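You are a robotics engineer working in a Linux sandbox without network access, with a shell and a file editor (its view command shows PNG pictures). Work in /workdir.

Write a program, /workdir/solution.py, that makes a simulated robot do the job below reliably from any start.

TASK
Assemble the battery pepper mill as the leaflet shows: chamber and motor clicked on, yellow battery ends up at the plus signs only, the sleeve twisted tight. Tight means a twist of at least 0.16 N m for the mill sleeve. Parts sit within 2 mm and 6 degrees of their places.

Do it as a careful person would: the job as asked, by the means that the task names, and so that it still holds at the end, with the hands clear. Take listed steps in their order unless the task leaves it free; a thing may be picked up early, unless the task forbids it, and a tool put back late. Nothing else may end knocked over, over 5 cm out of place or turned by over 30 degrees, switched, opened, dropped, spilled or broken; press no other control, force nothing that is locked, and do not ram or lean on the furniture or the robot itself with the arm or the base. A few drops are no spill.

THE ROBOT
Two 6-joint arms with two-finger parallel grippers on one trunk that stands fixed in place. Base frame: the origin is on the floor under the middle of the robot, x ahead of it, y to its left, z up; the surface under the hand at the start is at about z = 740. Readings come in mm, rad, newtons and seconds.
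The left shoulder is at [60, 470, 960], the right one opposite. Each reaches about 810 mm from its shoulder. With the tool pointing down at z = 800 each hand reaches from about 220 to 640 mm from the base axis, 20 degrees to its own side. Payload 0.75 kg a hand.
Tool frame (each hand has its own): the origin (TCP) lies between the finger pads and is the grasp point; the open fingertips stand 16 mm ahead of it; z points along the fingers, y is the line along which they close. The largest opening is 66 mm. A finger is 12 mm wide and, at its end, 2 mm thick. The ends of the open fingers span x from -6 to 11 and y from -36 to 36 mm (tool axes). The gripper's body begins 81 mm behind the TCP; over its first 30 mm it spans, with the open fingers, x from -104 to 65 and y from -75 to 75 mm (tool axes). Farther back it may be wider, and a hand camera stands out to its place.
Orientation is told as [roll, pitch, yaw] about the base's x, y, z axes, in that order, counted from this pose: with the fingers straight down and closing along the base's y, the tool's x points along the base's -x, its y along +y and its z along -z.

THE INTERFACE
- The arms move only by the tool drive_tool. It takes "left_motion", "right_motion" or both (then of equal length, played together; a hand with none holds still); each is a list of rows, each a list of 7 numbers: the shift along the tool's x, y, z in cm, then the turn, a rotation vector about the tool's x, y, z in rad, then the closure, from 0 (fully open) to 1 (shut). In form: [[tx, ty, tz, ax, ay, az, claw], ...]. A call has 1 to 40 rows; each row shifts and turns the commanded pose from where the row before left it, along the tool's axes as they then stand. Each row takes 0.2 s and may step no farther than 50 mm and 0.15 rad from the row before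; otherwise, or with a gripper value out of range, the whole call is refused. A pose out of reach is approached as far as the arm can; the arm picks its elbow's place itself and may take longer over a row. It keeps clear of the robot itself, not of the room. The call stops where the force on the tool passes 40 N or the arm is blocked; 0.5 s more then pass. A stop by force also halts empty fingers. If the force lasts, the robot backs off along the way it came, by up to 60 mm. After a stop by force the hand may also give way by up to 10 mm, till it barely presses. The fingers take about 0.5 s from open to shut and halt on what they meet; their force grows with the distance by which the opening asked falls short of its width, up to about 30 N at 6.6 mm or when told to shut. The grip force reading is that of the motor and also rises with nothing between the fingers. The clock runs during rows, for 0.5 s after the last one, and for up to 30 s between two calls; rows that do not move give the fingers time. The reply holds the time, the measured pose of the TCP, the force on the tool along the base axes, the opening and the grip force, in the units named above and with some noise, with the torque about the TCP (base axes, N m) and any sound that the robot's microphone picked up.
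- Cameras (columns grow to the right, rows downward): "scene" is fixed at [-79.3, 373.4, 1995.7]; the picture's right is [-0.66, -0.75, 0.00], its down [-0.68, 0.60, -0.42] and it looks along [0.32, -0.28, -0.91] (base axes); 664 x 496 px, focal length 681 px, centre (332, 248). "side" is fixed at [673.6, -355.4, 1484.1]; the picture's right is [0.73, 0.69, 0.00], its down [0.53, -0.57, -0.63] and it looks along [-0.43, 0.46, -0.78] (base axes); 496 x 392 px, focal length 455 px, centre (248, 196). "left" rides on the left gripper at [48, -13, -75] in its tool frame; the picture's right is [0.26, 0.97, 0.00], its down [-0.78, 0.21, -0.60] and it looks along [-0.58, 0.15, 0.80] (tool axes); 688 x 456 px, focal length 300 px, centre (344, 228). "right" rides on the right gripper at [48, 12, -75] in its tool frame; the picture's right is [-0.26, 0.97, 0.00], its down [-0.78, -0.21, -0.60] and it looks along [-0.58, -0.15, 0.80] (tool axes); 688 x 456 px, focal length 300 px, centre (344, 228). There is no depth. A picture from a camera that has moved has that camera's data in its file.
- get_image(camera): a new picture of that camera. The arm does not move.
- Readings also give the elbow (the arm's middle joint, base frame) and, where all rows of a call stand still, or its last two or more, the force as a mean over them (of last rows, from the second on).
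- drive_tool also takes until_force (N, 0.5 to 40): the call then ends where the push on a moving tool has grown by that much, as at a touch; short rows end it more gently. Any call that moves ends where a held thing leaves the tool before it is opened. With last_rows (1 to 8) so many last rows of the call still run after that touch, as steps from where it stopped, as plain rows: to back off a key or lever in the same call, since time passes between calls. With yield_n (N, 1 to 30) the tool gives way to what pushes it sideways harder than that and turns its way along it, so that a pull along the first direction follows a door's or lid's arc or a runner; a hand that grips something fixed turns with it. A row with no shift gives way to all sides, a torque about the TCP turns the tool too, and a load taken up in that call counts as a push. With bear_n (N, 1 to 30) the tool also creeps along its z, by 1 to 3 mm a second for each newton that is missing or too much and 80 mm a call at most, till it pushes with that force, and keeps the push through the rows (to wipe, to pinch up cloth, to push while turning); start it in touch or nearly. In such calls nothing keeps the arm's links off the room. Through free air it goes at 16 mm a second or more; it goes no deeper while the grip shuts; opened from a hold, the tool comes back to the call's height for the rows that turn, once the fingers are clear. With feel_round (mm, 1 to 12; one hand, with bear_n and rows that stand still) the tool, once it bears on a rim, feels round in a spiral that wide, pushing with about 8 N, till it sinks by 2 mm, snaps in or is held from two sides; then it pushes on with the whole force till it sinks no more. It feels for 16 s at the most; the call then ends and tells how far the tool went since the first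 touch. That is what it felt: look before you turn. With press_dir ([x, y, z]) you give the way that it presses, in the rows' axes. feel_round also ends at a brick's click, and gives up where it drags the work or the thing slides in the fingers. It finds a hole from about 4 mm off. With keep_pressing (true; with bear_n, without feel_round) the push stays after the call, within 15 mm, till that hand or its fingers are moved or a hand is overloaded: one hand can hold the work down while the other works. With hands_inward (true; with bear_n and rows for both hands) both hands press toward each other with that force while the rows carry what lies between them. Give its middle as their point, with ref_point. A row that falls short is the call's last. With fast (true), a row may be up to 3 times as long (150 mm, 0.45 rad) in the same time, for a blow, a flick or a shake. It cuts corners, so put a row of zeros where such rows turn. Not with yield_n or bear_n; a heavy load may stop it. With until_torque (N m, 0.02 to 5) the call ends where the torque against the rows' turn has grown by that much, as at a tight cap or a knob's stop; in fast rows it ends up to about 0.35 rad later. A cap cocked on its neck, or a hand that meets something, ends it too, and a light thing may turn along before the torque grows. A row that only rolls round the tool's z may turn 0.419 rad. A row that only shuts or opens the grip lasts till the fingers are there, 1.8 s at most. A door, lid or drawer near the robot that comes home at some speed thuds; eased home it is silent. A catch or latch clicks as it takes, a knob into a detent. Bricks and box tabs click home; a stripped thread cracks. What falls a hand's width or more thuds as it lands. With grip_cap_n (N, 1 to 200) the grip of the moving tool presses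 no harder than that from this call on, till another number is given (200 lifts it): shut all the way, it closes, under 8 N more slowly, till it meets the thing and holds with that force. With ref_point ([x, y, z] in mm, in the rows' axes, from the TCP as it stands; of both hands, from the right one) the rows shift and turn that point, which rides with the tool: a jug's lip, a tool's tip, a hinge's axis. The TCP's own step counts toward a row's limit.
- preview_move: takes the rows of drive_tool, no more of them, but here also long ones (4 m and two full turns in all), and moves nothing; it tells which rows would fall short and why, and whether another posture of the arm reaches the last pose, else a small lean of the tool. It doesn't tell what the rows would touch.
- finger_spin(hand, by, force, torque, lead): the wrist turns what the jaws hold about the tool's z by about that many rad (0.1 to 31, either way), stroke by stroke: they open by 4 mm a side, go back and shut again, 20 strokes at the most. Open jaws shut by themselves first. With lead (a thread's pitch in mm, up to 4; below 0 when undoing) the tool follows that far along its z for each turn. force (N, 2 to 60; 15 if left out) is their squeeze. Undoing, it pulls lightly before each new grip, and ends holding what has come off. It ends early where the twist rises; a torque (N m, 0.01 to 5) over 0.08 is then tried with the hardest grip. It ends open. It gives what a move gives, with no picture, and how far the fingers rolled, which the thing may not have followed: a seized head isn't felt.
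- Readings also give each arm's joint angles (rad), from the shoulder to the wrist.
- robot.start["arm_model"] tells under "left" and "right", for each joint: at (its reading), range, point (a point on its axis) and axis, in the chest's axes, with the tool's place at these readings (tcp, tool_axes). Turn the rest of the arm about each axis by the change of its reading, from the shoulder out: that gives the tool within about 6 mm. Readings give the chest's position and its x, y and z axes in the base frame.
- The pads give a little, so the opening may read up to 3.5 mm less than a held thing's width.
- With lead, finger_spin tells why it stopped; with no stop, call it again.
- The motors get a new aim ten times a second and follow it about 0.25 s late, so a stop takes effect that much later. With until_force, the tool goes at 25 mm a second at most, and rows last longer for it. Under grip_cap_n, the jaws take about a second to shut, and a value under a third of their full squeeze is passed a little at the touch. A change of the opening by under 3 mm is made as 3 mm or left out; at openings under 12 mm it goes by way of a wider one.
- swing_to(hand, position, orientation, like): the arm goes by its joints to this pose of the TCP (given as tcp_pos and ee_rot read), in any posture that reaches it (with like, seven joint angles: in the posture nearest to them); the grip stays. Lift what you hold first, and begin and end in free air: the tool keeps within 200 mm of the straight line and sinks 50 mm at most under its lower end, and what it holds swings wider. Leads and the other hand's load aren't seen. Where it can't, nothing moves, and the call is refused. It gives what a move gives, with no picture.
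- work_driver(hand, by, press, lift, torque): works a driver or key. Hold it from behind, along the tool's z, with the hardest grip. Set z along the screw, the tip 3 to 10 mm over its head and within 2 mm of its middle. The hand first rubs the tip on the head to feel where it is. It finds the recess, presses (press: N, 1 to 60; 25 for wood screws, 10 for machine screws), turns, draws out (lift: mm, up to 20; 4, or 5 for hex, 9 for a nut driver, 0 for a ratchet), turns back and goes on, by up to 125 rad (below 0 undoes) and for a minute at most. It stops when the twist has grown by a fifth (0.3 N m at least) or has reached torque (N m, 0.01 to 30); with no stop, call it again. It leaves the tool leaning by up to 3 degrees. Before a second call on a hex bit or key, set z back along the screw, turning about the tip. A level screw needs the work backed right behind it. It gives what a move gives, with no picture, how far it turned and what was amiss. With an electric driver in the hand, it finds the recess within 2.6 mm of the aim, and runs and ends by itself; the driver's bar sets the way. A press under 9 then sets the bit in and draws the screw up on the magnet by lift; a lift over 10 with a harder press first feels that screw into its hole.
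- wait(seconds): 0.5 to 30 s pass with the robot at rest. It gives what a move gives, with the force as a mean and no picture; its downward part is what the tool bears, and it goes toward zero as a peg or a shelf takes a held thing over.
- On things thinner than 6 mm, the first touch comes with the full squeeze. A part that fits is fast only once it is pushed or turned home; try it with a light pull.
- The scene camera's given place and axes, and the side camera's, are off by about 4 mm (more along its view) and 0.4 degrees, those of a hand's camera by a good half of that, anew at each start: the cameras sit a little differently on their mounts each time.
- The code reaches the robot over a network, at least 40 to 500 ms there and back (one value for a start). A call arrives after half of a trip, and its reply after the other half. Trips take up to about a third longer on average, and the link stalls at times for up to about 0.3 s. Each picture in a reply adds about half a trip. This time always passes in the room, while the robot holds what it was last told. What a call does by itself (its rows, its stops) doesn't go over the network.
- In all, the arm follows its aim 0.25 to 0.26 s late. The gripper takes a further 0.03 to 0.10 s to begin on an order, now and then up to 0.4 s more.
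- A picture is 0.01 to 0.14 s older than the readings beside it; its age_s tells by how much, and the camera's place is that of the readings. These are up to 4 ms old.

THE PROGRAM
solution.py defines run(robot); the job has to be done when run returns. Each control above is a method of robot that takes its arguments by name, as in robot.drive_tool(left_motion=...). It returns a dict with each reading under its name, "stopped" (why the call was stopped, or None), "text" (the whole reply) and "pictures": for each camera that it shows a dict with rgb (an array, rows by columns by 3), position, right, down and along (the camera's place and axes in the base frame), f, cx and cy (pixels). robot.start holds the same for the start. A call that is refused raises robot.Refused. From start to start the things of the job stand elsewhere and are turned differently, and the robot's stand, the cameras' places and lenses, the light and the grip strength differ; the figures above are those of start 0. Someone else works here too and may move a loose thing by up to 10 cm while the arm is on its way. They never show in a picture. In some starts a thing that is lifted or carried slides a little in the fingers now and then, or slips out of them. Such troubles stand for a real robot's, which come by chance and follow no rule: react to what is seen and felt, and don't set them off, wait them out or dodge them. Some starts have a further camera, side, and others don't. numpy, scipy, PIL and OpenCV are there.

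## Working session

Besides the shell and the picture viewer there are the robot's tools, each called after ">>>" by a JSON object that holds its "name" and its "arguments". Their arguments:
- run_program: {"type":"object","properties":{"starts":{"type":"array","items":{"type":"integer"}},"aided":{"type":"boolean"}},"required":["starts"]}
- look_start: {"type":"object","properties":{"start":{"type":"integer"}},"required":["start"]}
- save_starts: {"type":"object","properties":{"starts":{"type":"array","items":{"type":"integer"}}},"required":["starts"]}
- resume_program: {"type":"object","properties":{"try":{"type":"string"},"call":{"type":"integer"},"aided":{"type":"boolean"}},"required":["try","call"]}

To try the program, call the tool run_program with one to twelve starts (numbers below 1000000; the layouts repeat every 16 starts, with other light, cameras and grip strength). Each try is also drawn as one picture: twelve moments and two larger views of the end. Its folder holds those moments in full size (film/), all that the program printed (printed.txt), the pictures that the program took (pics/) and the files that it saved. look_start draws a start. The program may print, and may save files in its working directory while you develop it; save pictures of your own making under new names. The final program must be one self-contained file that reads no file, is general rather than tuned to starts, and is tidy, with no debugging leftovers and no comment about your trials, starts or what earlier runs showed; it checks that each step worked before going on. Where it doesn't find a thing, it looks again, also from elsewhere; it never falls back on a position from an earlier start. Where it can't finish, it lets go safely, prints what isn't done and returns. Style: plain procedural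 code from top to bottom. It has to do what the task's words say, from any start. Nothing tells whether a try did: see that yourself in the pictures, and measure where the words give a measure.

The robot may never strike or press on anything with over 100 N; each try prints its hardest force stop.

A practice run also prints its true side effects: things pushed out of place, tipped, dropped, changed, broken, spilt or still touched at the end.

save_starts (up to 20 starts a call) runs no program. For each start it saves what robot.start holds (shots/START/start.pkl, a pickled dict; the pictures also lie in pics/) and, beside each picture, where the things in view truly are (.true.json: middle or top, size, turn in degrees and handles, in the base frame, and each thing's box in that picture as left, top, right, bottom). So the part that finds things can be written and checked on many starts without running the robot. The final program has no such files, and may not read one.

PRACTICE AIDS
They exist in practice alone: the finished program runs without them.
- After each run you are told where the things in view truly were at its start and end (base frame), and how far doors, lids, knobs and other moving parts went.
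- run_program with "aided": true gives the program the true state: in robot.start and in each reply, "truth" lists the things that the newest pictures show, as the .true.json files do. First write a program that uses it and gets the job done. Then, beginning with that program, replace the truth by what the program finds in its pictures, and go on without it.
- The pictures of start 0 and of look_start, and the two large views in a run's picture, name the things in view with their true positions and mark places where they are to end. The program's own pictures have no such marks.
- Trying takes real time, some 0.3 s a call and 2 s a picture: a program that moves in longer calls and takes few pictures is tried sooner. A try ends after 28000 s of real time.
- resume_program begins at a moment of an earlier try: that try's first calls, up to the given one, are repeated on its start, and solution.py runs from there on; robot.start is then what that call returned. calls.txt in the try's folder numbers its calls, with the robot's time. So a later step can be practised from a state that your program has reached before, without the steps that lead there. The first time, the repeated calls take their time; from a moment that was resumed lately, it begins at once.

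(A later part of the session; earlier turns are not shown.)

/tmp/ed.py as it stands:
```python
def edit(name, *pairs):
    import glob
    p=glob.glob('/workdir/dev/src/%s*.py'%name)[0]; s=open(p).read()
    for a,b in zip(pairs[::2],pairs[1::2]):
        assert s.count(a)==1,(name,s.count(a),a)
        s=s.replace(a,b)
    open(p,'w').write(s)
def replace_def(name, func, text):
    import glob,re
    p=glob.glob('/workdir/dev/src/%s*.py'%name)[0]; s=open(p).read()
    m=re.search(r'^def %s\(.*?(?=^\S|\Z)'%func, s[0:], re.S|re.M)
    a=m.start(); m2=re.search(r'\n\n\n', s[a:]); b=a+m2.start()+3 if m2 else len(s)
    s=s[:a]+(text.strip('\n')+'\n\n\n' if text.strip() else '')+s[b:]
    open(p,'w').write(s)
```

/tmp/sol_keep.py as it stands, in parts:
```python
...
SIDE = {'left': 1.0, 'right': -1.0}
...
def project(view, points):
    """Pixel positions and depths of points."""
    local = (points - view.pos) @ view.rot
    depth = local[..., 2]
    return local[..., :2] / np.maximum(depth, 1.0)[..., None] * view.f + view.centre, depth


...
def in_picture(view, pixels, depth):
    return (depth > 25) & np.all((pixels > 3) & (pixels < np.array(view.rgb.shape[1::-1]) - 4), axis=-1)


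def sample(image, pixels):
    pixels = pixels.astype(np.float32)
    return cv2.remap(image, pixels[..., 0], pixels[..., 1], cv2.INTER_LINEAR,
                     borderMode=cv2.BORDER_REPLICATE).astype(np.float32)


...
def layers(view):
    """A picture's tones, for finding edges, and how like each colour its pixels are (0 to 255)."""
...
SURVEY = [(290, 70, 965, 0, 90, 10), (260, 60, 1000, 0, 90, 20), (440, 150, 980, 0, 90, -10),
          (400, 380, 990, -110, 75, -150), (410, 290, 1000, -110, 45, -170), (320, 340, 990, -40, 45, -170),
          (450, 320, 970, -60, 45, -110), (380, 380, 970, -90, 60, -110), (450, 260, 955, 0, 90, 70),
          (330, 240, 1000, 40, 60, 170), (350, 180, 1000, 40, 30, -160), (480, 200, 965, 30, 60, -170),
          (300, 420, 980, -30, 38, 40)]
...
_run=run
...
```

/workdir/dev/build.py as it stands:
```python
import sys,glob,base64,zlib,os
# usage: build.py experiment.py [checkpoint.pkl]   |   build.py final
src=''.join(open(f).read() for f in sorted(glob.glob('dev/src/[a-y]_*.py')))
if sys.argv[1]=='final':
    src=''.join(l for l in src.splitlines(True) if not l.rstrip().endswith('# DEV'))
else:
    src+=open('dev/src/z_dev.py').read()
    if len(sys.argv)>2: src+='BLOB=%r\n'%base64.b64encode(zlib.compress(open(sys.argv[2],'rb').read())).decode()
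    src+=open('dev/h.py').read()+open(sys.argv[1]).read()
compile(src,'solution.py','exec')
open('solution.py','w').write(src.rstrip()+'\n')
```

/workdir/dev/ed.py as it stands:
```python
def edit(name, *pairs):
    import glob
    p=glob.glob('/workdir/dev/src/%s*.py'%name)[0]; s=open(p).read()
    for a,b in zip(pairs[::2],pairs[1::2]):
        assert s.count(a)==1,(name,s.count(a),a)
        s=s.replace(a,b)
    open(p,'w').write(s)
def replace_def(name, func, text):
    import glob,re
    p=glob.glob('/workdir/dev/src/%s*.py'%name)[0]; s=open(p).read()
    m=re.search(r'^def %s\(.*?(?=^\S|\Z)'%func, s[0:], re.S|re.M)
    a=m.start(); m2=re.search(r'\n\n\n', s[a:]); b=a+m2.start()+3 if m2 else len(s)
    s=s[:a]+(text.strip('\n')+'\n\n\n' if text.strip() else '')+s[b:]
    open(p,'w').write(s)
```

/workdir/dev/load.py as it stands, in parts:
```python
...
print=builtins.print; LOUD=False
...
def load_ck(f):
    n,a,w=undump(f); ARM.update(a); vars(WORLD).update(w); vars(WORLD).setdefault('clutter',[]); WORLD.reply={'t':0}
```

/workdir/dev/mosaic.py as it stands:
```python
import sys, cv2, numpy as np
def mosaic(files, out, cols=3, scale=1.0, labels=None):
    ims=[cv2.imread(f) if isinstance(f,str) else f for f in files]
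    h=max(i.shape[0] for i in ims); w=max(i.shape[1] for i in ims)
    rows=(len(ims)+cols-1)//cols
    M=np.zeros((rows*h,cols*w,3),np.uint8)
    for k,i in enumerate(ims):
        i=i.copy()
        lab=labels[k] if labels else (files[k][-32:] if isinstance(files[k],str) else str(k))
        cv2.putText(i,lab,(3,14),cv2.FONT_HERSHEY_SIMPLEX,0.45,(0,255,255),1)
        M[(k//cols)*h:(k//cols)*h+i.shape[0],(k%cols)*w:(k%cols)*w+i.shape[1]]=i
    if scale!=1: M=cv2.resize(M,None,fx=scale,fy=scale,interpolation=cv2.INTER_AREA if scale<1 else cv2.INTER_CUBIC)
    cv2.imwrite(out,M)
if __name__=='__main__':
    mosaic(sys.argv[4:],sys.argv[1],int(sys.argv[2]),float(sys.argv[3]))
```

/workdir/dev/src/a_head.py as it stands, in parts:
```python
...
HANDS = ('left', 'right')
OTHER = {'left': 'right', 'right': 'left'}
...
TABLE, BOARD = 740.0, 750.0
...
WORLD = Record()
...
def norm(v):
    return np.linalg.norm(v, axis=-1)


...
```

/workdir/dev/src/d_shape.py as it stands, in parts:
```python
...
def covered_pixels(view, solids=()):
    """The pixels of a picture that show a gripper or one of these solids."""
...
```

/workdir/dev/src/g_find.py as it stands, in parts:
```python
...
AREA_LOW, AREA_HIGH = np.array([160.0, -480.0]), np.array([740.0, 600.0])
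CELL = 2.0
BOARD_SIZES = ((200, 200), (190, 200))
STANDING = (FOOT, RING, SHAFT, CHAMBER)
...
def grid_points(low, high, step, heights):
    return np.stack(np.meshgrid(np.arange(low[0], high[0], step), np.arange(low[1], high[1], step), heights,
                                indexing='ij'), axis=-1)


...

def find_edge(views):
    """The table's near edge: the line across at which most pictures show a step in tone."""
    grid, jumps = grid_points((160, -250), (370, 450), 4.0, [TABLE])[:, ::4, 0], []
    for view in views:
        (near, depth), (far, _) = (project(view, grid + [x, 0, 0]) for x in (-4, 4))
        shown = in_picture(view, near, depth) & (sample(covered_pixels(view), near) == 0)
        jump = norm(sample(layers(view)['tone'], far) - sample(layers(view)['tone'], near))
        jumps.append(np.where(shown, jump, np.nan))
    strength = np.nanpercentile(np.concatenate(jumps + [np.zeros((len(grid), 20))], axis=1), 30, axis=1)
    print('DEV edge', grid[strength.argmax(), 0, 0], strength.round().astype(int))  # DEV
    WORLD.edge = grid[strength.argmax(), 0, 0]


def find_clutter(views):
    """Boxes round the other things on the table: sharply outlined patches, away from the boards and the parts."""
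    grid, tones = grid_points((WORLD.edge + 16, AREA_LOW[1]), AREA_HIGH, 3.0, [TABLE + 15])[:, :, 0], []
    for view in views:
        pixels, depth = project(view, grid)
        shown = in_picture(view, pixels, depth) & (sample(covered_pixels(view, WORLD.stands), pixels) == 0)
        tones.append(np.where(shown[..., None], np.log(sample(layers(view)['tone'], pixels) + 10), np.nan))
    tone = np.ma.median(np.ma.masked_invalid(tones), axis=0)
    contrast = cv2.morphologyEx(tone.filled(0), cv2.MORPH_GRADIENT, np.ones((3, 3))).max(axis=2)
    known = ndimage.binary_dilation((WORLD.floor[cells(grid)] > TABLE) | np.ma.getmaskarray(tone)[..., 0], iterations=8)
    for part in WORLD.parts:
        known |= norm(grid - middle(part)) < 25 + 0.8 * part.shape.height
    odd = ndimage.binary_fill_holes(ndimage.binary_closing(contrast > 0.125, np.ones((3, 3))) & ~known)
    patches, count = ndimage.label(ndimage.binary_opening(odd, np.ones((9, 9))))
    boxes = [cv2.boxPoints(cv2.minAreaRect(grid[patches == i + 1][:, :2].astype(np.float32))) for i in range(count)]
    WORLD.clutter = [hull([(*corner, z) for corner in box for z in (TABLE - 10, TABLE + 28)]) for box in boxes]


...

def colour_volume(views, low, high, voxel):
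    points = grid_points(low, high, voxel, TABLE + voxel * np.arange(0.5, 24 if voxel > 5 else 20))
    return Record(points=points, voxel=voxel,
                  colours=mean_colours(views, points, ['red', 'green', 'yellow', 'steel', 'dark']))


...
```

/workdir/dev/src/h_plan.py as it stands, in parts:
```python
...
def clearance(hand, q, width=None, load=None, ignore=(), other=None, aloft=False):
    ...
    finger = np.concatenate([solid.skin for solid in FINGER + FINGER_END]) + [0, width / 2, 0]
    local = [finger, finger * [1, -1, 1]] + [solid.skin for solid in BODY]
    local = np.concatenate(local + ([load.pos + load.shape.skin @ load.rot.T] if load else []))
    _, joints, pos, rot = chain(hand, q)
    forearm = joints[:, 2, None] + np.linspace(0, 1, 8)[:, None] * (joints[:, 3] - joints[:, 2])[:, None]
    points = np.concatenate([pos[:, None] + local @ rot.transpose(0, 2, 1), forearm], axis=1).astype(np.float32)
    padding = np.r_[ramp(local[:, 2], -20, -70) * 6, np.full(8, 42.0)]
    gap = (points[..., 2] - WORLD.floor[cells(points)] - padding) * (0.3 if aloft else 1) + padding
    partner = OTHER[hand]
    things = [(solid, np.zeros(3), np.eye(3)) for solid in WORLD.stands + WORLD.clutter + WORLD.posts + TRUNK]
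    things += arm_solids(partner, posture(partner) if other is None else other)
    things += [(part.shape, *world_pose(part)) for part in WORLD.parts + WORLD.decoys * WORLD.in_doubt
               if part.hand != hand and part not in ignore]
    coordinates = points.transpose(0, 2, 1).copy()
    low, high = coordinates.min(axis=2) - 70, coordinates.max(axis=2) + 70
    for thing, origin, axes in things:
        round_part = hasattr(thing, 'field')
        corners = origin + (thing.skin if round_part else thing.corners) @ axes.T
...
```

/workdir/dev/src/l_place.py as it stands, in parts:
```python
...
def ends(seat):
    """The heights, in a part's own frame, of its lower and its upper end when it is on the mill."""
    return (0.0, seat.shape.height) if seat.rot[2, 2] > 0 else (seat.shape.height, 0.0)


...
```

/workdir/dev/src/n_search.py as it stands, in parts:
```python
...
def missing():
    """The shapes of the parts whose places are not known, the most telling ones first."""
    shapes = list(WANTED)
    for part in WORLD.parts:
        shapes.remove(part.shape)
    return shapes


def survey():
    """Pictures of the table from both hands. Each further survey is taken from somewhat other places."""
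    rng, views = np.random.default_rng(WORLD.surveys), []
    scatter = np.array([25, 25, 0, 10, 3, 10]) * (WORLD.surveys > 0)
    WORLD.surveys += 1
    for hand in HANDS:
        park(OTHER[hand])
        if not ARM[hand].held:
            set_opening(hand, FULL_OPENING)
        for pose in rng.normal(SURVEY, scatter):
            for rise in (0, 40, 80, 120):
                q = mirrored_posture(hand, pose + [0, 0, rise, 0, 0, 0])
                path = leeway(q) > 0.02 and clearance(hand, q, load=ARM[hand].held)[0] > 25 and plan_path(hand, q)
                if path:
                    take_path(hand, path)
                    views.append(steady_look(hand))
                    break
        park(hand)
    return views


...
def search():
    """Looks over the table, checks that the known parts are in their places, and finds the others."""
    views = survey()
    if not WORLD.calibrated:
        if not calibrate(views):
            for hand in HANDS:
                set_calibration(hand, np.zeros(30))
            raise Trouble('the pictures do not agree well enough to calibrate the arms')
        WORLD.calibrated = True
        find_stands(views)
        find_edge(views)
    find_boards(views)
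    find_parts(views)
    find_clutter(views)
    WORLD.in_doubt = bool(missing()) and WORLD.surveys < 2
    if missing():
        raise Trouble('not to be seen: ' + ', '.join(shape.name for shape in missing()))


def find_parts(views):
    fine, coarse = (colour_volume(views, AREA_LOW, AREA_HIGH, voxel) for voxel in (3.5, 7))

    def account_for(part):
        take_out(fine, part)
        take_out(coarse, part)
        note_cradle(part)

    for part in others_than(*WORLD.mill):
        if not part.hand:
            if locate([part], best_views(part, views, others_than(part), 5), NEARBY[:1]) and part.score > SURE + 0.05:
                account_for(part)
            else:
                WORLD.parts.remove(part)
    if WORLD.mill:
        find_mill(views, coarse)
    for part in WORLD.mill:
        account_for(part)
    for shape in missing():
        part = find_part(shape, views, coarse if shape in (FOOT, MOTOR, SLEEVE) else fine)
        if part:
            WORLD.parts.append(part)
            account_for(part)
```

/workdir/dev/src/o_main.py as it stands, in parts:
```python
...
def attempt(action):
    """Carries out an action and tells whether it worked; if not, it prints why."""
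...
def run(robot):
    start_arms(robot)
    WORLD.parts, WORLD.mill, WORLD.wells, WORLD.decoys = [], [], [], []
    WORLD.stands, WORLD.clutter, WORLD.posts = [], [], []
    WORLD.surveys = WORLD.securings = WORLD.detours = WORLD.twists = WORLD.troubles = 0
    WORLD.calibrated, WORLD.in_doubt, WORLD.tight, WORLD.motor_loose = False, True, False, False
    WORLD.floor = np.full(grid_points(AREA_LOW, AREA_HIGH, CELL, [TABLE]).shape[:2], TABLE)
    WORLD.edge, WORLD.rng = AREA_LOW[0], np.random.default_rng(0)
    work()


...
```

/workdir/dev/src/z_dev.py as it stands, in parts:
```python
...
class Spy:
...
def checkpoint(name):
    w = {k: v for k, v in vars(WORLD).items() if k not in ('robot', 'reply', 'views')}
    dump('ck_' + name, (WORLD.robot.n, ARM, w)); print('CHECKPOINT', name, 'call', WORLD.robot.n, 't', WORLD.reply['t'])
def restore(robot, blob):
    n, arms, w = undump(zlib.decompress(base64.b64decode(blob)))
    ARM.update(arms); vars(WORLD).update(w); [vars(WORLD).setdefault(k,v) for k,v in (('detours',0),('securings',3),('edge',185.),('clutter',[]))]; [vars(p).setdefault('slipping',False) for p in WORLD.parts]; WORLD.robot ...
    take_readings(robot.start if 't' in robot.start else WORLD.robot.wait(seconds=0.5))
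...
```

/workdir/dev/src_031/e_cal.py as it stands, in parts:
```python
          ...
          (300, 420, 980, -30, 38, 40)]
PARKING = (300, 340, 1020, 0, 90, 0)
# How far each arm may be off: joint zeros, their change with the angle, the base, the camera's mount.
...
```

```bash
cd /workdir && cp -r dev/src dev/src_v1 && cat > /tmp/e.py <<'EOF'
exec(open('/workdir/dev/ed.py').read())
edit('e_cal', "PARKING = (300", """FLANK_SURVEY = [(420, 480, 970, 60, 60, 0), (340, 480, 970, 120, 75, 90), (260, 580, 970, 90, 75, 90),
                (400, 570, 980, 0, 90, 0), (490, 580, 1020, 60, 45, -135), (420, 540, 1020, 60, 30, -135)]
PARKING = (300""")
edit('g_find', "CELL = 2.0\n", "# The table's ends, with walls behind them, are looked for between these distances to the side.\nNEAREST_END, FARTHEST_END = 720.0, 1100.0\nCELL = 2.0\n")
replace_def('g_find','find_edge','''
def sharpest_line(views, lines, across):
    """Of some lines of points on the table, the one across which most pictures show a step in tone."""
    jumps = [np.zeros((len(lines), 20))]
    for view in views:
        (near, depth), (far, _) = (project(view, lines + way * np.array(across)) for way in (-1, 1))
        shown = in_picture(view, near, depth) & (sample(covered_pixels(view), near) == 0)
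        jump = norm(sample(layers(view)['tone'], far) - sample(layers(view)['tone'], near))
        jumps.append(np.where(shown, jump, np.nan))
    strength = np.nanpercentile(np.concatenate(jumps, axis=1), 30, axis=1)
    print('DEV edge', lines[strength.argmax(), 0], strength.round().astype(int))  # DEV
    return lines[strength.argmax(), 0]


def find_edge(views):
    """The table's near edge."""
    WORLD.edge = sharpest_line(views, grid_points((160, -250), (370, 450), 4.0, [TABLE])[:, ::4, 0], (4, 0, 0))[0]


def find_ends(views):
    """How far the table goes on to either side."""
    lines = grid_points((290, NEAREST_END), (620, FARTHEST_END), 4.0, [TABLE])[::2, :, 0].swapaxes(0, 1)
    for hand, side in SIDE.items():
        own = [view for view in views if view.camera == hand]
        WORLD.ends[hand] = side * sharpest_line(own, lines * [1, side, 1], (0, 4, 0))[1]
''')
edit('g_find', "def find_clutter(views):", "def find_clutter(views, low, high):",
 "grid_points((WORLD.edge + 16, AREA_LOW[1]), AREA_HIGH, 3.0,", "grid_points((WORLD.edge + 16, low[1]), high, 3.0,")
edit('h_plan', "    partner = OTHER[hand]\n    things", "    gap = np.minimum(gap, WORLD.ends[hand] - SIDE[hand] * points[..., 1])\n    partner = OTHER[hand]\n    things")
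edit('n_search', "def survey():", "def survey(poses):", "    WORLD.surveys += 1\n", "", "rng.normal(SURVEY, scatter)", "rng.normal(poses, scatter)",
 "    views = survey()\n", "    views = survey(SURVEY)\n    WORLD.surveys += 1\n",
 """    find_parts(views)
    find_clutter(views)
""", """    find_parts(views, AREA_LOW, AREA_HIGH)
    find_clutter(views, AREA_LOW, AREA_HIGH)
    if missing() and WORLD.surveys > 1:
        search_flanks(views)
""", "def find_parts(views):", '''def search_flanks(views):
    """Searches the table from end to end, as a part may have rolled a long way."""
    WORLD.ends = dict.fromkeys(HANDS, NEAREST_END)
    flanks = survey(FLANK_SURVEY)
    find_ends(flanks)
    low, high = (AREA_LOW[0], 10 - WORLD.ends['right']), (AREA_HIGH[0] + 60, WORLD.ends['left'] - 10)
    find_parts(views + flanks, low, high)
    find_clutter(views + flanks, low, high)


def find_parts(views, low, high):''', "colour_volume(views, AREA_LOW, AREA_HIGH, voxel)", "colour_volume(views, low, high, voxel)")
edit('o_main', "    WORLD.edge, WORLD.rng = AREA_LOW[0], np.random.default_rng(0)\n", "    WORLD.edge, WORLD.ends, WORLD.rng = AREA_LOW[0], dict.fromkeys(HANDS, FARTHEST_END), np.random.default_rng(0)\n")
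edit('z_dev', "('clutter',[]))", "('clutter',[]),('ends',dict(left=1100.,right=1100.)))")
EOF
python3 /tmp/e.py; grep -n '^SIDE' dev/src/*.py; sed -i "s/vars(WORLD).setdefault('clutter',\[\]);/vars(WORLD).setdefault('clutter',[]); vars(WORLD).setdefault('ends',dict(left=1100.,right=1100.));/" dev/load.py
cat > dev/fl.py <<'EOF'
_survey=survey
def survey(poses):
    v=_survey(poses); KEEP.append(v); return v
KEEP=[]
def work():
    attempt(search)
    checkpoint('a')
    search_flanks(KEEP[0])
    print('ENDS',WORLD.ends,[(c.corners.min(0).round(),c.corners.max(0).round()) for c in WORLD.clutter])
    builtins.print(WORLD.ends, missing())
    checkpoint('b')
@guarded
def run(robot):
    _run(Spy(robot))
EOF
python3 dev/build.py dev/fl.py
```

```text
dev/src/b_kin.py:3:SIDE = {'left': 1.0, 'right': -1.0}
```

>>> {"name": "run_program", "arguments": {"starts": [7,9,10,11,17,18,19,20], "aided": false}}

```text
start 7: the program ran to its end; ended at 199 s after 123 calls; force stops 0; side effects: none; picture: runs/048_start7/film.png
truly, at the start (base frame, mm): mill foot middle [427.0, -9.0, 760.0], turned -122.0 degrees; burr ring middle [302.0, 98.0, 753.0], turned -60.0 degrees; burr shaft middle [488.0, -36.0, 769.0], turned -67.0 degrees; battery middle [356.0, -174.0, 757.0], turned -96.0 degrees; battery middle [351.0, -219.0, 757.0], turned -96.0 degrees; battery middle [346.0, -265.0, 757.0], turned -96.0 degrees; battery middle [341.0, -311.0, 757.0], turned -96.0 degrees; pepper chamber middle [524.0, 139.0, 769.0], turned -21.0 degrees; motor unit middle [344.0, 286.0, 764.0], turned 118.0 degrees; mill sleeve middle [497.0, -252.0, 775.0], turned 149.0 degrees; grinder parts board middle [400.0, 174.0, 745.0], turned -76.0 degrees; battery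 parts board middle [398.0, -247.0, 749.0], turned -96.0 degrees; milk chocolate middle [345.0, -505.0, 748.0], turned -87.0 degrees; leaflet middle [685.0, -67.0, 873.0], turned -90.0 degrees; marshmallow pack middle [430.0, -502.0, 752.0], turned -94.0 degrees; mint chocolate middle [270.0, -505.0, 748.0], turned -93.0 degrees
truly, at the end (base frame, mm): mill foot middle [427.0, -9.0, 760.0], turned -122.0 degrees; burr ring middle [302.0, 98.0, 753.0], turned -60.0 degrees; burr shaft middle [488.0, -36.0, 769.0], turned -67.0 degrees; battery middle [356.0, -174.0, 757.0], turned -96.0 degrees; battery middle [351.0, -219.0, 757.0], turned -96.0 degrees; battery middle [346.0, -265.0, 757.0], turned -96.0 degrees; battery middle [341.0, -311.0, 757.0], turned -96.0 degrees; pepper chamber middle [524.0, 139.0, 769.0], turned -21.0 degrees; motor unit middle [344.0, 286.0, 764.0], turned 118.0 degrees; mill sleeve middle [497.0, -252.0, 775.0], turned 149.0 degrees; battery parts board middle [398.0, -247.0, 749.0], turned -96.0 degrees; mint chocolate middle [270.0, -505.0, 748.0], turned -93.0 degrees; milk chocolate middle [345.0, -505.0, 748.0], turned -87.0 degrees; grinder parts board middle [400.0, 174.0, 745.0], turned -76.0 degrees; marshmallow pack middle [430.0, -502.0, 752.0], turned -94.0 degrees; brown pizza box left front ear middle [309.0, -602.0, 741.0], turned to -0.0 degrees (shut 90.0, open 0.0)
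truly, parts that move: brown pizza box left front ear turns from 90 (shut) to 0 (open) degrees: -0 at the start, -0 to -0 on the way, -0 at the end; brown pizza box left side turns from 90 (shut) to 0 (open) degrees: 0 at the start, 0 to 0 on the way, 0 at the end; brown pizza box inner wall turns from 90 (shut) to 0 (open) degrees: 0 at the start, 0 to 0 on the way, 0 at the end; brown pizza box wall top turns from 90 (shut) to 0 (open) degrees: -0 at the start, -0 to -0 on the way, -0 at the end; brown pizza box front wall turns from 90 (shut) to 0 (open) degrees: -0 at the start, -0 to -0 on the way, -0 at the end; brown pizza box left back ear turns from 90 (shut) to 0 (open) degrees: 0 at the start, 0 to 0 on the way, 0 at the end; brown pizza box back wall turns from 90 (shut) to 0 (open) degrees: -0 at the start, -0 to -0 on the way, -0 at the end
{'left': np.float64(780.0), 'right': np.float64(876.0)} []

start 9: the program ran to its end; ended at 195 s after 123 calls; force stops 0; side effects: none; picture: runs/048_start9/film.png
truly, at the start (base frame, mm): mill foot middle [503.0, 20.0, 760.0], turned -128.0 degrees; burr ring middle [331.0, 75.0, 748.0], turned -90.0 degrees; burr shaft middle [400.0, -18.0, 769.0], turned -47.0 degrees; battery middle [405.0, -137.0, 757.0], turned -90.0 degrees; battery middle [405.0, -183.0, 757.0], turned -90.0 degrees; battery middle [405.0, -229.0, 757.0], turned -90.0 degrees; battery middle [405.0, -275.0, 757.0], turned -90.0 degrees; pepper chamber middle [495.0, 152.0, 772.0], turned -2.0 degrees; motor unit middle [324.0, 216.0, 770.0], turned -166.0 degrees; mill sleeve middle [583.0, -188.0, 766.0], turned -4.0 degrees; grinder parts board middle [466.0, 223.0, 745.0], turned -106.0 degrees;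 battery parts board middle [455.0, -205.0, 749.0], turned -90.0 degrees
truly, at the end (base frame, mm): mill foot middle [503.0, 20.0, 760.0], turned -128.0 degrees; burr ring middle [331.0, 75.0, 748.0], turned -90.0 degrees; burr shaft middle [400.0, -18.0, 769.0], turned -47.0 degrees; battery middle [405.0, -137.0, 757.0], turned -90.0 degrees; battery middle [405.0, -183.0, 757.0], turned -90.0 degrees; battery middle [405.0, -229.0, 757.0], turned -90.0 degrees; battery middle [405.0, -275.0, 757.0], turned -90.0 degrees; pepper chamber middle [495.0, 152.0, 772.0], turned -2.0 degrees; motor unit middle [324.0, 216.0, 770.0], turned -166.0 degrees; mill sleeve middle [583.0, -188.0, 766.0], turned -4.0 degrees; mint chocolate middle [320.0, -455.0, 748.0], turned -93.0 degrees; milk chocolate middle [395.0, -455.0, 748.0], turned -87.0 degrees; grinder parts board middle [466.0, 223.0, 745.0], turned -106.0 degrees; marshmallow pack middle [480.0, -453.0, 752.0], turned -94.0 degrees; battery parts board middle [455.0, -205.0, 749.0], turned -90.0 degrees; brown pizza box left front ear middle [358.0, -552.0, 741.0], turned to -0.0 degrees (shut 90.0, open 0.0)
truly, parts that move: brown pizza box left front ear turns from 90 (shut) to 0 (open) degrees: -0 at the start, -0 to -0 on the way, -0 at the end; brown pizza box left side turns from 90 (shut) to 0 (open) degrees: 0 at the start, 0 to 0 on the way, 0 at the end; brown pizza box wall top turns from 90 (shut) to 0 (open) degrees: -0 at the start, -0 to -0 on the way, -0 at the end; brown pizza box inner wall turns from 90 (shut) to 0 (open) degrees: 0 at the start, 0 to 0 on the way, 0 at the end; brown pizza box front wall turns from 90 (shut) to 0 (open) degrees: -0 at the start, -0 to -0 on the way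, -0 at the end; brown pizza box right front ear turns from 90 (shut) to 0 (open) degrees: -0 at the start, -0 to -0 on the way, -0 at the end; brown pizza box left back ear turns from 90 (shut) to 0 (open) degrees: 0 at the start, 0 to 0 on the way, 0 at the end; brown pizza box back wall turns from 90 (shut) to 0 (open) degrees: -0 at the start, -0 to -0 on the way, -0 at the end
{'left': np.float64(836.0), 'right': np.float64(824.0)} []

start 10: the program ran to its end; ended at 183 s after 124 calls; force stops 0; side effects: none; picture: runs/048_start10/film.png
truly, at the start (base frame, mm): mill foot middle [380.0, 166.0, 760.0], turned -89.0 degrees; burr ring middle [292.0, 149.0, 748.0], turned 61.0 degrees; burr shaft middle [294.0, 228.0, 769.0], turned -64.0 degrees; battery middle [350.0, 34.0, 757.0], turned -119.0 degrees; battery middle [328.0, -6.0, 757.0], turned -119.0 degrees; battery middle [306.0, -47.0, 757.0], turned -119.0 degrees; battery middle [284.0, -87.0, 757.0], turned -119.0 degrees; pepper chamber middle [317.0, 309.0, 772.0], turned -118.0 degrees; motor unit middle [366.0, 434.0, 772.0], turned -40.0 degrees; mill sleeve middle [395.0, -54.0, 776.0], turned -165.0 degrees; battery parts board middle [361.0, -50.0, 749.0], turned -119.0 degrees; grinder parts board middle [339.0, 364.0, 745.0], turned -92.0 degrees; marshmallow pack middle [380.0, -302.0, 752.0], turned -94.0 degrees; milk chocolate middle [295.0, -305.0, 748.0], turned -87.0 degrees; cracker pack middle [480.0, -287.0, 751.0], turned -88.0 degrees; mint chocolate middle [220.0, -305.0, 748.0], turned -93.0 degrees
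truly, at the end (base frame, mm): mill foot middle [380.0, 166.0, 760.0], turned -89.0 degrees; burr ring middle [292.0, 149.0, 748.0], turned 61.0 degrees; burr shaft middle [294.0, 228.0, 769.0], turned -64.0 degrees; battery middle [350.0, 34.0, 757.0], turned -119.0 degrees; battery middle [328.0, -6.0, 757.0], turned -119.0 degrees; battery middle [306.0, -47.0, 757.0], turned -119.0 degrees; battery middle [284.0, -87.0, 757.0], turned -119.0 degrees; pepper chamber middle [317.0, 309.0, 772.0], turned -118.0 degrees; motor unit middle [366.0, 434.0, 772.0], turned -40.0 degrees; mill sleeve middle [395.0, -54.0, 776.0], turned -165.0 degrees; milk chocolate middle [295.0, -305.0, 748.0], turned -87.0 degrees; grinder parts board middle [339.0, 364.0, 745.0], turned -92.0 degrees; marshmallow pack middle [380.0, -302.0, 752.0], turned -94.0 degrees; mint chocolate middle [220.0, -305.0, 748.0], turned -93.0 degrees; brown pizza box left front ear middle [259.0, -402.0, 741.0], turned to -0.0 degrees (shut 90.0, open 0.0); brown pizza box left side middle [368.0, -402.0, 741.0], turned to 0.0 degrees (shut 90.0, open 0.0)
truly, parts that move: brown pizza box left front ear turns from 90 (shut) to 0 (open) degrees: -0 at the start, -0 to -0 on the way, -0 at the end; brown pizza box left side turns from 90 (shut) to 0 (open) degrees: 0 at the start, 0 to 0 on the way, 0 at the end; brown pizza box left back ear turns from 90 (shut) to 0 (open) degrees: 0 at the start, 0 to 0 on the way, 0 at the end; brown pizza box left lid wing turns from 90 (shut) to 0 (open) degrees: 0 at the start, 0 to 0 on the way, 0 at the end; brown pizza box front wall turns from 90 (shut) to 0 (open) degrees: -0 at the start, -0 to -0 on the way, -0 at the end; brown pizza box back wall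 turns from 90 (shut) to 0 (open) degrees: -0 at the start, -0 to -0 on the way, -0 at the end; brown pizza box wall top turns from 90 (shut) to 0 (open) degrees: -0 at the start, -0 to -0 on the way, -0 at the end; brown pizza box inner wall turns from 90 (shut) to 0 (open) degrees: 0 at the start, 0 to 0 on the way, 0 at the end
{'left': np.float64(976.0), 'right': np.float64(788.0)} []

start 11: the program ran to its end; ended at 218 s after 123 calls; force stops 0; side effects: none; picture: runs/048_start11/film.png
truly, at the start (base frame, mm): mill foot middle [447.0, 129.0, 760.0], turned -76.0 degrees; burr ring middle [293.0, 113.0, 748.0], turned -90.0 degrees; burr shaft middle [369.0, 182.0, 769.0], turned 65.0 degrees; battery middle [359.0, -37.0, 757.0], turned -94.0 degrees; battery middle [356.0, -83.0, 757.0], turned -94.0 degrees; battery middle [353.0, -129.0, 757.0], turned -94.0 degrees; battery middle [349.0, -175.0, 757.0], turned -94.0 degrees; pepper chamber middle [449.0, 303.0, 772.0], turned 0.0 degrees; motor unit middle [473.0, 429.0, 774.0], turned -162.0 degrees; mill sleeve middle [502.0, -153.0, 776.0], turned 159.0 degrees; battery parts board middle [404.0, -109.0, 749.0], turned -94.0 degrees; grinder parts board middle [417.0, 349.0, 745.0], turned -73.0 degrees; milk chocolate middle [345.0, -355.0, 748.0], turned -87.0 degrees; leaflet middle [701.0, 109.0, 873.0], turned -82.0 degrees; marshmallow pack middle [430.0, -352.0, 752.0], turned -94.0 degrees; mint chocolate middle [270.0, -355.0, 748.0], turned -93.0 degrees
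truly, at the end (base frame, mm): mill foot middle [447.0, 129.0, 760.0], turned -76.0 degrees; burr ring middle [293.0, 113.0, 748.0], turned -90.0 degrees; burr shaft middle [369.0, 182.0, 769.0], turned 65.0 degrees; battery middle [359.0, -37.0, 757.0], turned -94.0 degrees; battery middle [356.0, -83.0, 757.0], turned -94.0 degrees; battery middle [353.0, -129.0, 757.0], turned -94.0 degrees; battery middle [349.0, -175.0, 757.0], turned -94.0 degrees; pepper chamber middle [449.0, 303.0, 772.0], turned 0.0 degrees; motor unit middle [473.0, 429.0, 774.0], turned -162.0 degrees; mill sleeve middle [502.0, -153.0, 776.0], turned 159.0 degrees; mint chocolate middle [270.0, -355.0, 748.0], turned -93.0 degrees; milk chocolate middle [345.0, -355.0, 748.0], turned -87.0 degrees; brown pizza box left front ear middle [309.0, -452.0, 741.0], turned to -0.0 degrees (shut 90.0, open 0.0); marshmallow pack middle [430.0, -352.0, 752.0], turned -94.0 degrees; grinder parts board middle [417.0, 349.0, 745.0], turned -73.0 degrees; brown pizza box left side middle [418.0, -452.0, 741.0], turned to 0.0 degrees (shut 90.0, open 0.0)
truly, parts that move: brown pizza box left front ear turns from 90 (shut) to 0 (open) degrees: -0 at the start, -0 to -0 on the way, -0 at the end; brown pizza box left side turns from 90 (shut) to 0 (open) degrees: 0 at the start, 0 to 0 on the way, 0 at the end; brown pizza box left back ear turns from 90 (shut) to 0 (open) degrees: 0 at the start, 0 to 0 on the way, 0 at the end; brown pizza box front wall turns from 90 (shut) to 0 (open) degrees: -0 at the start, -0 to -0 on the way, -0 at the end; brown pizza box wall top turns from 90 (shut) to 0 (open) degrees: -0 at the start, -0 to -0 on the way, -0 at the end; brown pizza box inner wall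 turns from 90 (shut) to 0 (open) degrees: 0 at the start, 0 to 0 on the way, 0 at the end; brown pizza box right front ear turns from 90 (shut) to 0 (open) degrees: -0 at the start, -0 to -0 on the way, -0 at the end; brown pizza box back wall turns from 90 (shut) to 0 (open) degrees: -0 at the start, -0 to -0 on the way, -0 at the end
{'left': np.float64(928.0), 'right': np.float64(728.0)} []

start 17: the program ran to its end; ended at 199 s after 123 calls; force stops 0; side effects: none; picture: runs/048_start17/film.png
truly, at the start (base frame, mm): mill foot middle [472.0, 134.0, 760.0], turned -114.0 degrees; burr ring middle [582.0, 99.0, 748.0], turned 125.0 degrees; burr shaft middle [590.0, 236.0, 769.0], turned 79.0 degrees; battery middle [406.0, 25.0, 757.0], turned -95.0 degrees; battery middle [402.0, -21.0, 757.0], turned -95.0 degrees; battery middle [398.0, -67.0, 757.0], turned -95.0 degrees; battery middle [393.0, -113.0, 757.0], turned -95.0 degrees; pepper chamber middle [525.0, 427.0, 772.0], turned 1.0 degrees; motor unit middle [507.0, 246.0, 764.0], turned -103.0 degrees; mill sleeve middle [491.0, -4.0, 776.0], turned -36.0 degrees; grinder parts board middle [475.0, 385.0, 745.0], turned -94.0 degrees; battery parts board middle [450.0, -48.0, 749.0], turned -95.0 degrees; mint chocolate middle [320.0, -305.0, 748.0], turned -93.0 degrees; milk chocolate middle [395.0, -305.0, 748.0], turned -87.0 degrees; marshmallow pack middle [480.0, -303.0, 752.0], turned -94.0 degrees; leaflet middle [753.0, 146.0, 873.0], turned -89.0 degrees
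truly, at the end (base frame, mm): mill foot middle [472.0, 134.0, 760.0], turned -114.0 degrees; burr ring middle [582.0, 99.0, 748.0], turned 125.0 degrees; burr shaft middle [590.0, 236.0, 769.0], turned 79.0 degrees; battery middle [406.0, 25.0, 757.0], turned -95.0 degrees; battery middle [402.0, -21.0, 757.0], turned -95.0 degrees; battery middle [398.0, -67.0, 757.0], turned -95.0 degrees; battery middle [393.0, -113.0, 757.0], turned -95.0 degrees; pepper chamber middle [525.0, 427.0, 772.0], turned 1.0 degrees; motor unit middle [507.0, 246.0, 764.0], turned -103.0 degrees; mill sleeve middle [491.0, -4.0, 776.0], turned -36.0 degrees; mint chocolate middle [320.0, -305.0, 748.0], turned -93.0 degrees; milk chocolate middle [395.0, -305.0, 748.0], turned -87.0 degrees; brown pizza box left front ear middle [358.0, -402.0, 741.0], turned to -0.0 degrees (shut 90.0, open 0.0); brown pizza box inner wall middle [306.0, -505.0, 741.0], turned to 0.0 degrees (shut 90.0, open 0.0); brown pizza box wall top middle [333.0, -505.0, 741.0], turned to -0.0 degrees (shut 90.0, open 0.0); marshmallow pack middle [480.0, -303.0, 752.0], turned -94.0 degrees
truly, parts that move: brown pizza box left front ear turns from 90 (shut) to 0 (open) degrees: -0 at the start, -0 to -0 on the way, -0 at the end; brown pizza box inner wall turns from 90 (shut) to 0 (open) degrees: 0 at the start, 0 to 0 on the way, 0 at the end; brown pizza box wall top turns from 90 (shut) to 0 (open) degrees: -0 at the start, -0 to -0 on the way, -0 at the end; brown pizza box front wall turns from 90 (shut) to 0 (open) degrees: -0 at the start, -0 to -0 on the way, -0 at the end; brown pizza box left side turns from 90 (shut) to 0 (open) degrees: 0 at the start, 0 to 0 on the way, 0 at the end; brown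 pizza box right front ear turns from 90 (shut) to 0 (open) degrees: -0 at the start, -0 to -0 on the way, -0 at the end; brown pizza box right side turns from 90 (shut) to 0 (open) degrees: 0 at the start, 0 to 0 on the way, 0 at the end; brown pizza box right back ear turns from 90 (shut) to 0 (open) degrees: 0 at the start, 0 to 0 on the way, 0 at the end
{'left': np.float64(976.0), 'right': np.float64(788.0)} []

start 18: the program ran to its end; ended at 232 s after 123 calls; force stops 0; side effects: none; picture: runs/048_start18/film.png
truly, at the start (base frame, mm): mill foot middle [396.0, 43.0, 760.0], turned -82.0 degrees; burr ring middle [448.0, 393.0, 748.0], turned -153.0 degrees; burr shaft middle [358.0, 170.0, 779.0], turned -133.0 degrees; battery middle [358.0, -65.0, 757.0], turned -97.0 degrees; battery middle [353.0, -110.0, 757.0], turned -97.0 degrees; battery middle [347.0, -156.0, 757.0], turned -97.0 degrees; battery middle [341.0, -201.0, 757.0], turned -97.0 degrees; pepper chamber middle [462.0, 206.0, 772.0], turned -66.0 degrees; motor unit middle [349.0, 230.0, 774.0], turned 132.0 degrees; mill sleeve middle [469.0, -198.0, 776.0], turned 78.0 degrees; grinder parts board middle [390.0, 254.0, 745.0], turned -88.0 degrees; battery parts board middle [399.0, -139.0, 749.0], turned -97.0 degrees; leaflet middle [669.0, 91.0, 873.0], turned -91.0 degrees
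truly, at the end (base frame, mm): mill foot middle [396.0, 43.0, 760.0], turned -82.0 degrees; burr ring middle [448.0, 393.0, 748.0], turned -153.0 degrees; burr shaft middle [358.0, 170.0, 779.0], turned -133.0 degrees; battery middle [358.0, -65.0, 757.0], turned -97.0 degrees; battery middle [353.0, -110.0, 757.0], turned -97.0 degrees; battery middle [347.0, -156.0, 757.0], turned -97.0 degrees; battery middle [341.0, -201.0, 757.0], turned -97.0 degrees; pepper chamber middle [462.0, 206.0, 772.0], turned -66.0 degrees; motor unit middle [349.0, 230.0, 774.0], turned 132.0 degrees; mill sleeve middle [469.0, -198.0, 776.0], turned 78.0 degrees; mint chocolate middle [270.0, -405.0, 748.0], turned -93.0 degrees; milk chocolate middle [345.0, -405.0, 748.0], turned -87.0 degrees; grinder parts board middle [390.0, 254.0, 745.0], turned -88.0 degrees; marshmallow pack middle [430.0, -402.0, 752.0], turned -94.0 degrees; brown pizza box left front ear middle [309.0, -502.0, 741.0], turned to -0.0 degrees (shut 90.0, open 0.0); brown pizza box left side middle [418.0, -502.0, 741.0], turned to 0.0 degrees (shut 90.0, open 0.0)
truly, parts that move: brown pizza box left front ear turns from 90 (shut) to 0 (open) degrees: -0 at the start, -0 to -0 on the way, -0 at the end; brown pizza box left side turns from 90 (shut) to 0 (open) degrees: 0 at the start, 0 to 0 on the way, 0 at the end; brown pizza box front wall turns from 90 (shut) to 0 (open) degrees: -0 at the start, -0 to -0 on the way, -0 at the end; brown pizza box wall top turns from 90 (shut) to 0 (open) degrees: -0 at the start, -0 to -0 on the way, -0 at the end; brown pizza box inner wall turns from 90 (shut) to 0 (open) degrees: 0 at the start, 0 to 0 on the way, 0 at the end; brown pizza box right front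 ear turns from 90 (shut) to 0 (open) degrees: -0 at the start, -0 to -0 on the way, -0 at the end; brown pizza box left back ear turns from 90 (shut) to 0 (open) degrees: 0 at the start, 0 to 0 on the way, 0 at the end; brown pizza box back wall turns from 90 (shut) to 0 (open) degrees: -0 at the start, -0 to -0 on the way, -0 at the end
{'left': np.float64(876.0), 'right': np.float64(732.0)} []

start 19: the program ran to its end; ended at 225 s after 123 calls; force stops 0; side effects: none; picture: runs/048_start19/film.png
truly, at the start (base frame, mm): mill foot middle [474.0, 198.0, 760.0], turned -92.0 degrees; burr ring middle [584.0, 92.0, 748.0], turned 116.0 degrees; burr shaft middle [315.0, 268.0, 769.0], turned -178.0 degrees; battery middle [405.0, 13.0, 757.0], turned -90.0 degrees; battery middle [405.0, -33.0, 757.0], turned -90.0 degrees; battery middle [405.0, -79.0, 757.0], turned -90.0 degrees; battery middle [405.0, -125.0, 757.0], turned -90.0 degrees; pepper chamber middle [514.0, 304.0, 772.0], turned 67.0 degrees; motor unit middle [602.0, 432.0, 764.0], turned -92.0 degrees; mill sleeve middle [567.0, -41.0, 773.0], turned -83.0 degrees; battery parts board middle [455.0, -55.0, 749.0], turned -90.0 degrees; grinder parts board middle [476.0, 398.0, 745.0], turned -93.0 degrees; mint chocolate middle [320.0, -305.0, 748.0], turned -93.0 degrees; milk chocolate middle [395.0, -305.0, 748.0], turned -87.0 degrees; marshmallow pack middle [480.0, -303.0, 752.0], turned -94.0 degrees; leaflet middle [715.0, 160.0, 873.0], turned -90.0 degrees
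truly, at the end (base frame, mm): mill foot middle [474.0, 198.0, 760.0], turned -92.0 degrees; burr ring middle [584.0, 92.0, 748.0], turned 116.0 degrees; burr shaft middle [315.0, 268.0, 769.0], turned -178.0 degrees; battery middle [405.0, 13.0, 757.0], turned -90.0 degrees; battery middle [405.0, -33.0, 757.0], turned -90.0 degrees; battery middle [405.0, -79.0, 757.0], turned -90.0 degrees; battery middle [405.0, -125.0, 757.0], turned -90.0 degrees; pepper chamber middle [514.0, 304.0, 772.0], turned 67.0 degrees; motor unit middle [602.0, 432.0, 764.0], turned -92.0 degrees; mill sleeve middle [567.0, -41.0, 773.0], turned -83.0 degrees; mint chocolate middle [320.0, -305.0, 748.0], turned -93.0 degrees; brown pizza box left front ear middle [358.0, -402.0, 741.0], turned to -0.0 degrees (shut 90.0, open 0.0); milk chocolate middle [395.0, -305.0, 748.0], turned -87.0 degrees; brown pizza box inner wall middle [306.0, -505.0, 741.0], turned to 0.0 degrees (shut 90.0, open 0.0); brown pizza box wall top middle [333.0, -505.0, 741.0], turned to -0.0 degrees (shut 90.0, open 0.0); brown pizza box front wall middle [360.0, -505.0, 741.0], turned to -0.0 degrees (shut 90.0, open 0.0)
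truly, parts that move: brown pizza box left front ear turns from 90 (shut) to 0 (open) degrees: -0 at the start, -0 to -0 on the way, -0 at the end; brown pizza box left side turns from 90 (shut) to 0 (open) degrees: 0 at the start, 0 to 0 on the way, 0 at the end; brown pizza box front wall turns from 90 (shut) to 0 (open) degrees: -0 at the start, -0 to -0 on the way, -0 at the end; brown pizza box inner wall turns from 90 (shut) to 0 (open) degrees: 0 at the start, 0 to 0 on the way, 0 at the end; brown pizza box left back ear turns from 90 (shut) to 0 (open) degrees: 0 at the start, 0 to 0 on the way, 0 at the end; brown pizza box left lid wing turns from 90 (shut) to 0 (open) degrees: 0 at the start, 0 to 0 on the way, 0 at the end; brown pizza box lid turns from 90 (shut) to 0 (open) degrees: 0 at the start, 0 to 0 on the way, 0 at the end; brown pizza box wall top turns from 90 (shut) to 0 (open) degrees: -0 at the start, -0 to -0 on the way, -0 at the end
{'left': np.float64(980.0), 'right': np.float64(796.0)} []

start 20: the program ran to its end; ended at 178 s after 123 calls; force stops 0; side effects: none; picture: runs/048_start20/film.png
truly, at the start (base frame, mm): mill foot middle [507.0, 113.0, 760.0], turned -80.0 degrees; burr ring middle [548.0, 344.0, 758.0], turned 60.0 degrees; burr shaft middle [604.0, 186.0, 769.0], turned -69.0 degrees; battery middle [455.0, -37.0, 757.0], turned -90.0 degrees; battery middle [455.0, -83.0, 757.0], turned -90.0 degrees; battery middle [455.0, -129.0, 757.0], turned -90.0 degrees; battery middle [455.0, -175.0, 757.0], turned -90.0 degrees; pepper chamber middle [493.0, 397.0, 772.0], turned -56.0 degrees; motor unit middle [358.0, 396.0, 770.0], turned 158.0 degrees; mill sleeve middle [597.0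, -70.0, 776.0], turned -152.0 degrees; grinder parts board middle [490.0, 333.0, 745.0], turned -103.0 degrees; battery parts board middle [505.0, -105.0, 749.0], turned -90.0 degrees; leaflet middle [788.0, 106.0, 873.0], turned -95.0 degrees; mint chocolate middle [370.0, -355.0, 748.0], turned -93.0 degrees; milk chocolate middle [445.0, -355.0, 748.0], turned -87.0 degrees
truly, at the end (base frame, mm): mill foot middle [507.0, 113.0, 760.0], turned -80.0 degrees; burr ring middle [548.0, 344.0, 758.0], turned 60.0 degrees; burr shaft middle [604.0, 186.0, 769.0], turned -69.0 degrees; battery middle [455.0, -37.0, 757.0], turned -90.0 degrees; battery middle [455.0, -83.0, 757.0], turned -90.0 degrees; battery middle [455.0, -129.0, 757.0], turned -90.0 degrees; battery middle [455.0, -175.0, 757.0], turned -90.0 degrees; pepper chamber middle [493.0, 397.0, 772.0], turned -56.0 degrees; motor unit middle [358.0, 396.0, 770.0], turned 158.0 degrees; mill sleeve middle [597.0, -70.0, 776.0], turned -152.0 degrees; mint chocolate middle [370.0, -355.0, 748.0], turned -93.0 degrees; milk chocolate middle [445.0, -355.0, 748.0], turned -87.0 degrees; brown pizza box left front ear middle [408.0, -452.0, 741.0], turned to -0.0 degrees (shut 90.0, open 0.0); grinder parts board middle [490.0, 333.0, 745.0], turned -103.0 degrees; marshmallow pack middle [530.0, -353.0, 752.0], turned -94.0 degrees; brown pizza box inner wall middle [356.0, -555.0, 741.0], turned to 0.0 degrees (shut 90.0, open 0.0)
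truly, parts that move: brown pizza box left front ear turns from 90 (shut) to 0 (open) degrees: -0 at the start, -0 to -0 on the way, -0 at the end; brown pizza box inner wall turns from 90 (shut) to 0 (open) degrees: 0 at the start, 0 to 0 on the way, 0 at the end; brown pizza box wall top turns from 90 (shut) to 0 (open) degrees: -0 at the start, -0 to -0 on the way, -0 at the end; brown pizza box left side turns from 90 (shut) to 0 (open) degrees: 0 at the start, 0 to 0 on the way, 0 at the end; brown pizza box front wall turns from 90 (shut) to 0 (open) degrees: -0 at the start, -0 to -0 on the way, -0 at the end; brown pizza box right front ear turns from 90 (shut) to 0 (open) degrees: -0 at the start, -0 to -0 on the way, -0 at the end; brown pizza box right side turns from 90 (shut) to 0 (open) degrees: 0 at the start, 0 to 0 on the way, 0 at the end
{'left': np.float64(928.0), 'right': np.float64(728.0)} []
```

```bash
cd /workdir && grep -A1 'DEV edge' runs/048_start19/log.txt | tail -5 | cut -c1-420; grep ENDS runs/048_start19/log.txt | cut -c1-1200; python3 - <<'EOF'
import glob,sys
sys.path.insert(0,'dev')
from mosaic import mosaic
fs=sorted(glob.glob('runs/048_start19/pics/*right.png'),key=lambda f:int(f.split('/')[-1].split('_')[0]))[-6:]
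mosaic(fs,'/tmp/m5.png',3,0.6)
EOF
```

```text
--
DEV edge [290. 980. 740.] [ 2  2  2  2  2  2  2  2  2  2  2  2  2  2  2  2  2  2  2  2  2  2  2  2  2  2  2  2  2  2  2  2  2  2  2  2  2  2  2  2  2  2  2  2  2  2  2  2  2  2  1  2  2  2  1  2  2  2  2  2  2  3  4  5 10 52
 44 12  6  7  6  5  5  2  2  1  1  1  1  1  1  1  1  1  1  1  1  1  1  1  1  1  1  1  1]
DEV edge [ 290. -796.  740.] [2 2 2 2 2 2 2 2 2 2 2 2 2 2 2 2 2 2 2 3 2 2 2 2 2 3 2 2 2 2 2 2 2 2 2 2 2 2 2 2 2 2 2 3 3 2 2 2 2 2 2 2 2 2 3 2 2 2 2 2 2 2 2 2 2 2 2 2 2 2 2 2 2 2 2 2 2 2 2 2 2 2 2 2 1 2 2 2 2 2 2 2 2 2 2]
DEV fit [('sleeve', 0.68, 456)] [[-0.1, -0.0, 0.1, -0.0, 0.0, -0.0]] [-0.2  0.2  0.  -0.   0.   0.1 -0.   0.1]
ENDS {'left': np.float64(980.0), 'right': np.float64(796.0)} [(array([ 297., -345.,  730.]), array([ 345., -252.,  768.])), (array([ 366., -585.,  730.]), array([ 399., -531.,  768.])), (array([ 372., -342.,  730.]), array([ 417., -261.,  768.])), (array([ 444., -342.,  730.]), array([ 519., -258.,  768.])), (array([ 537., -342.,  730.]), array([ 621., -225.,  768.]))]
```

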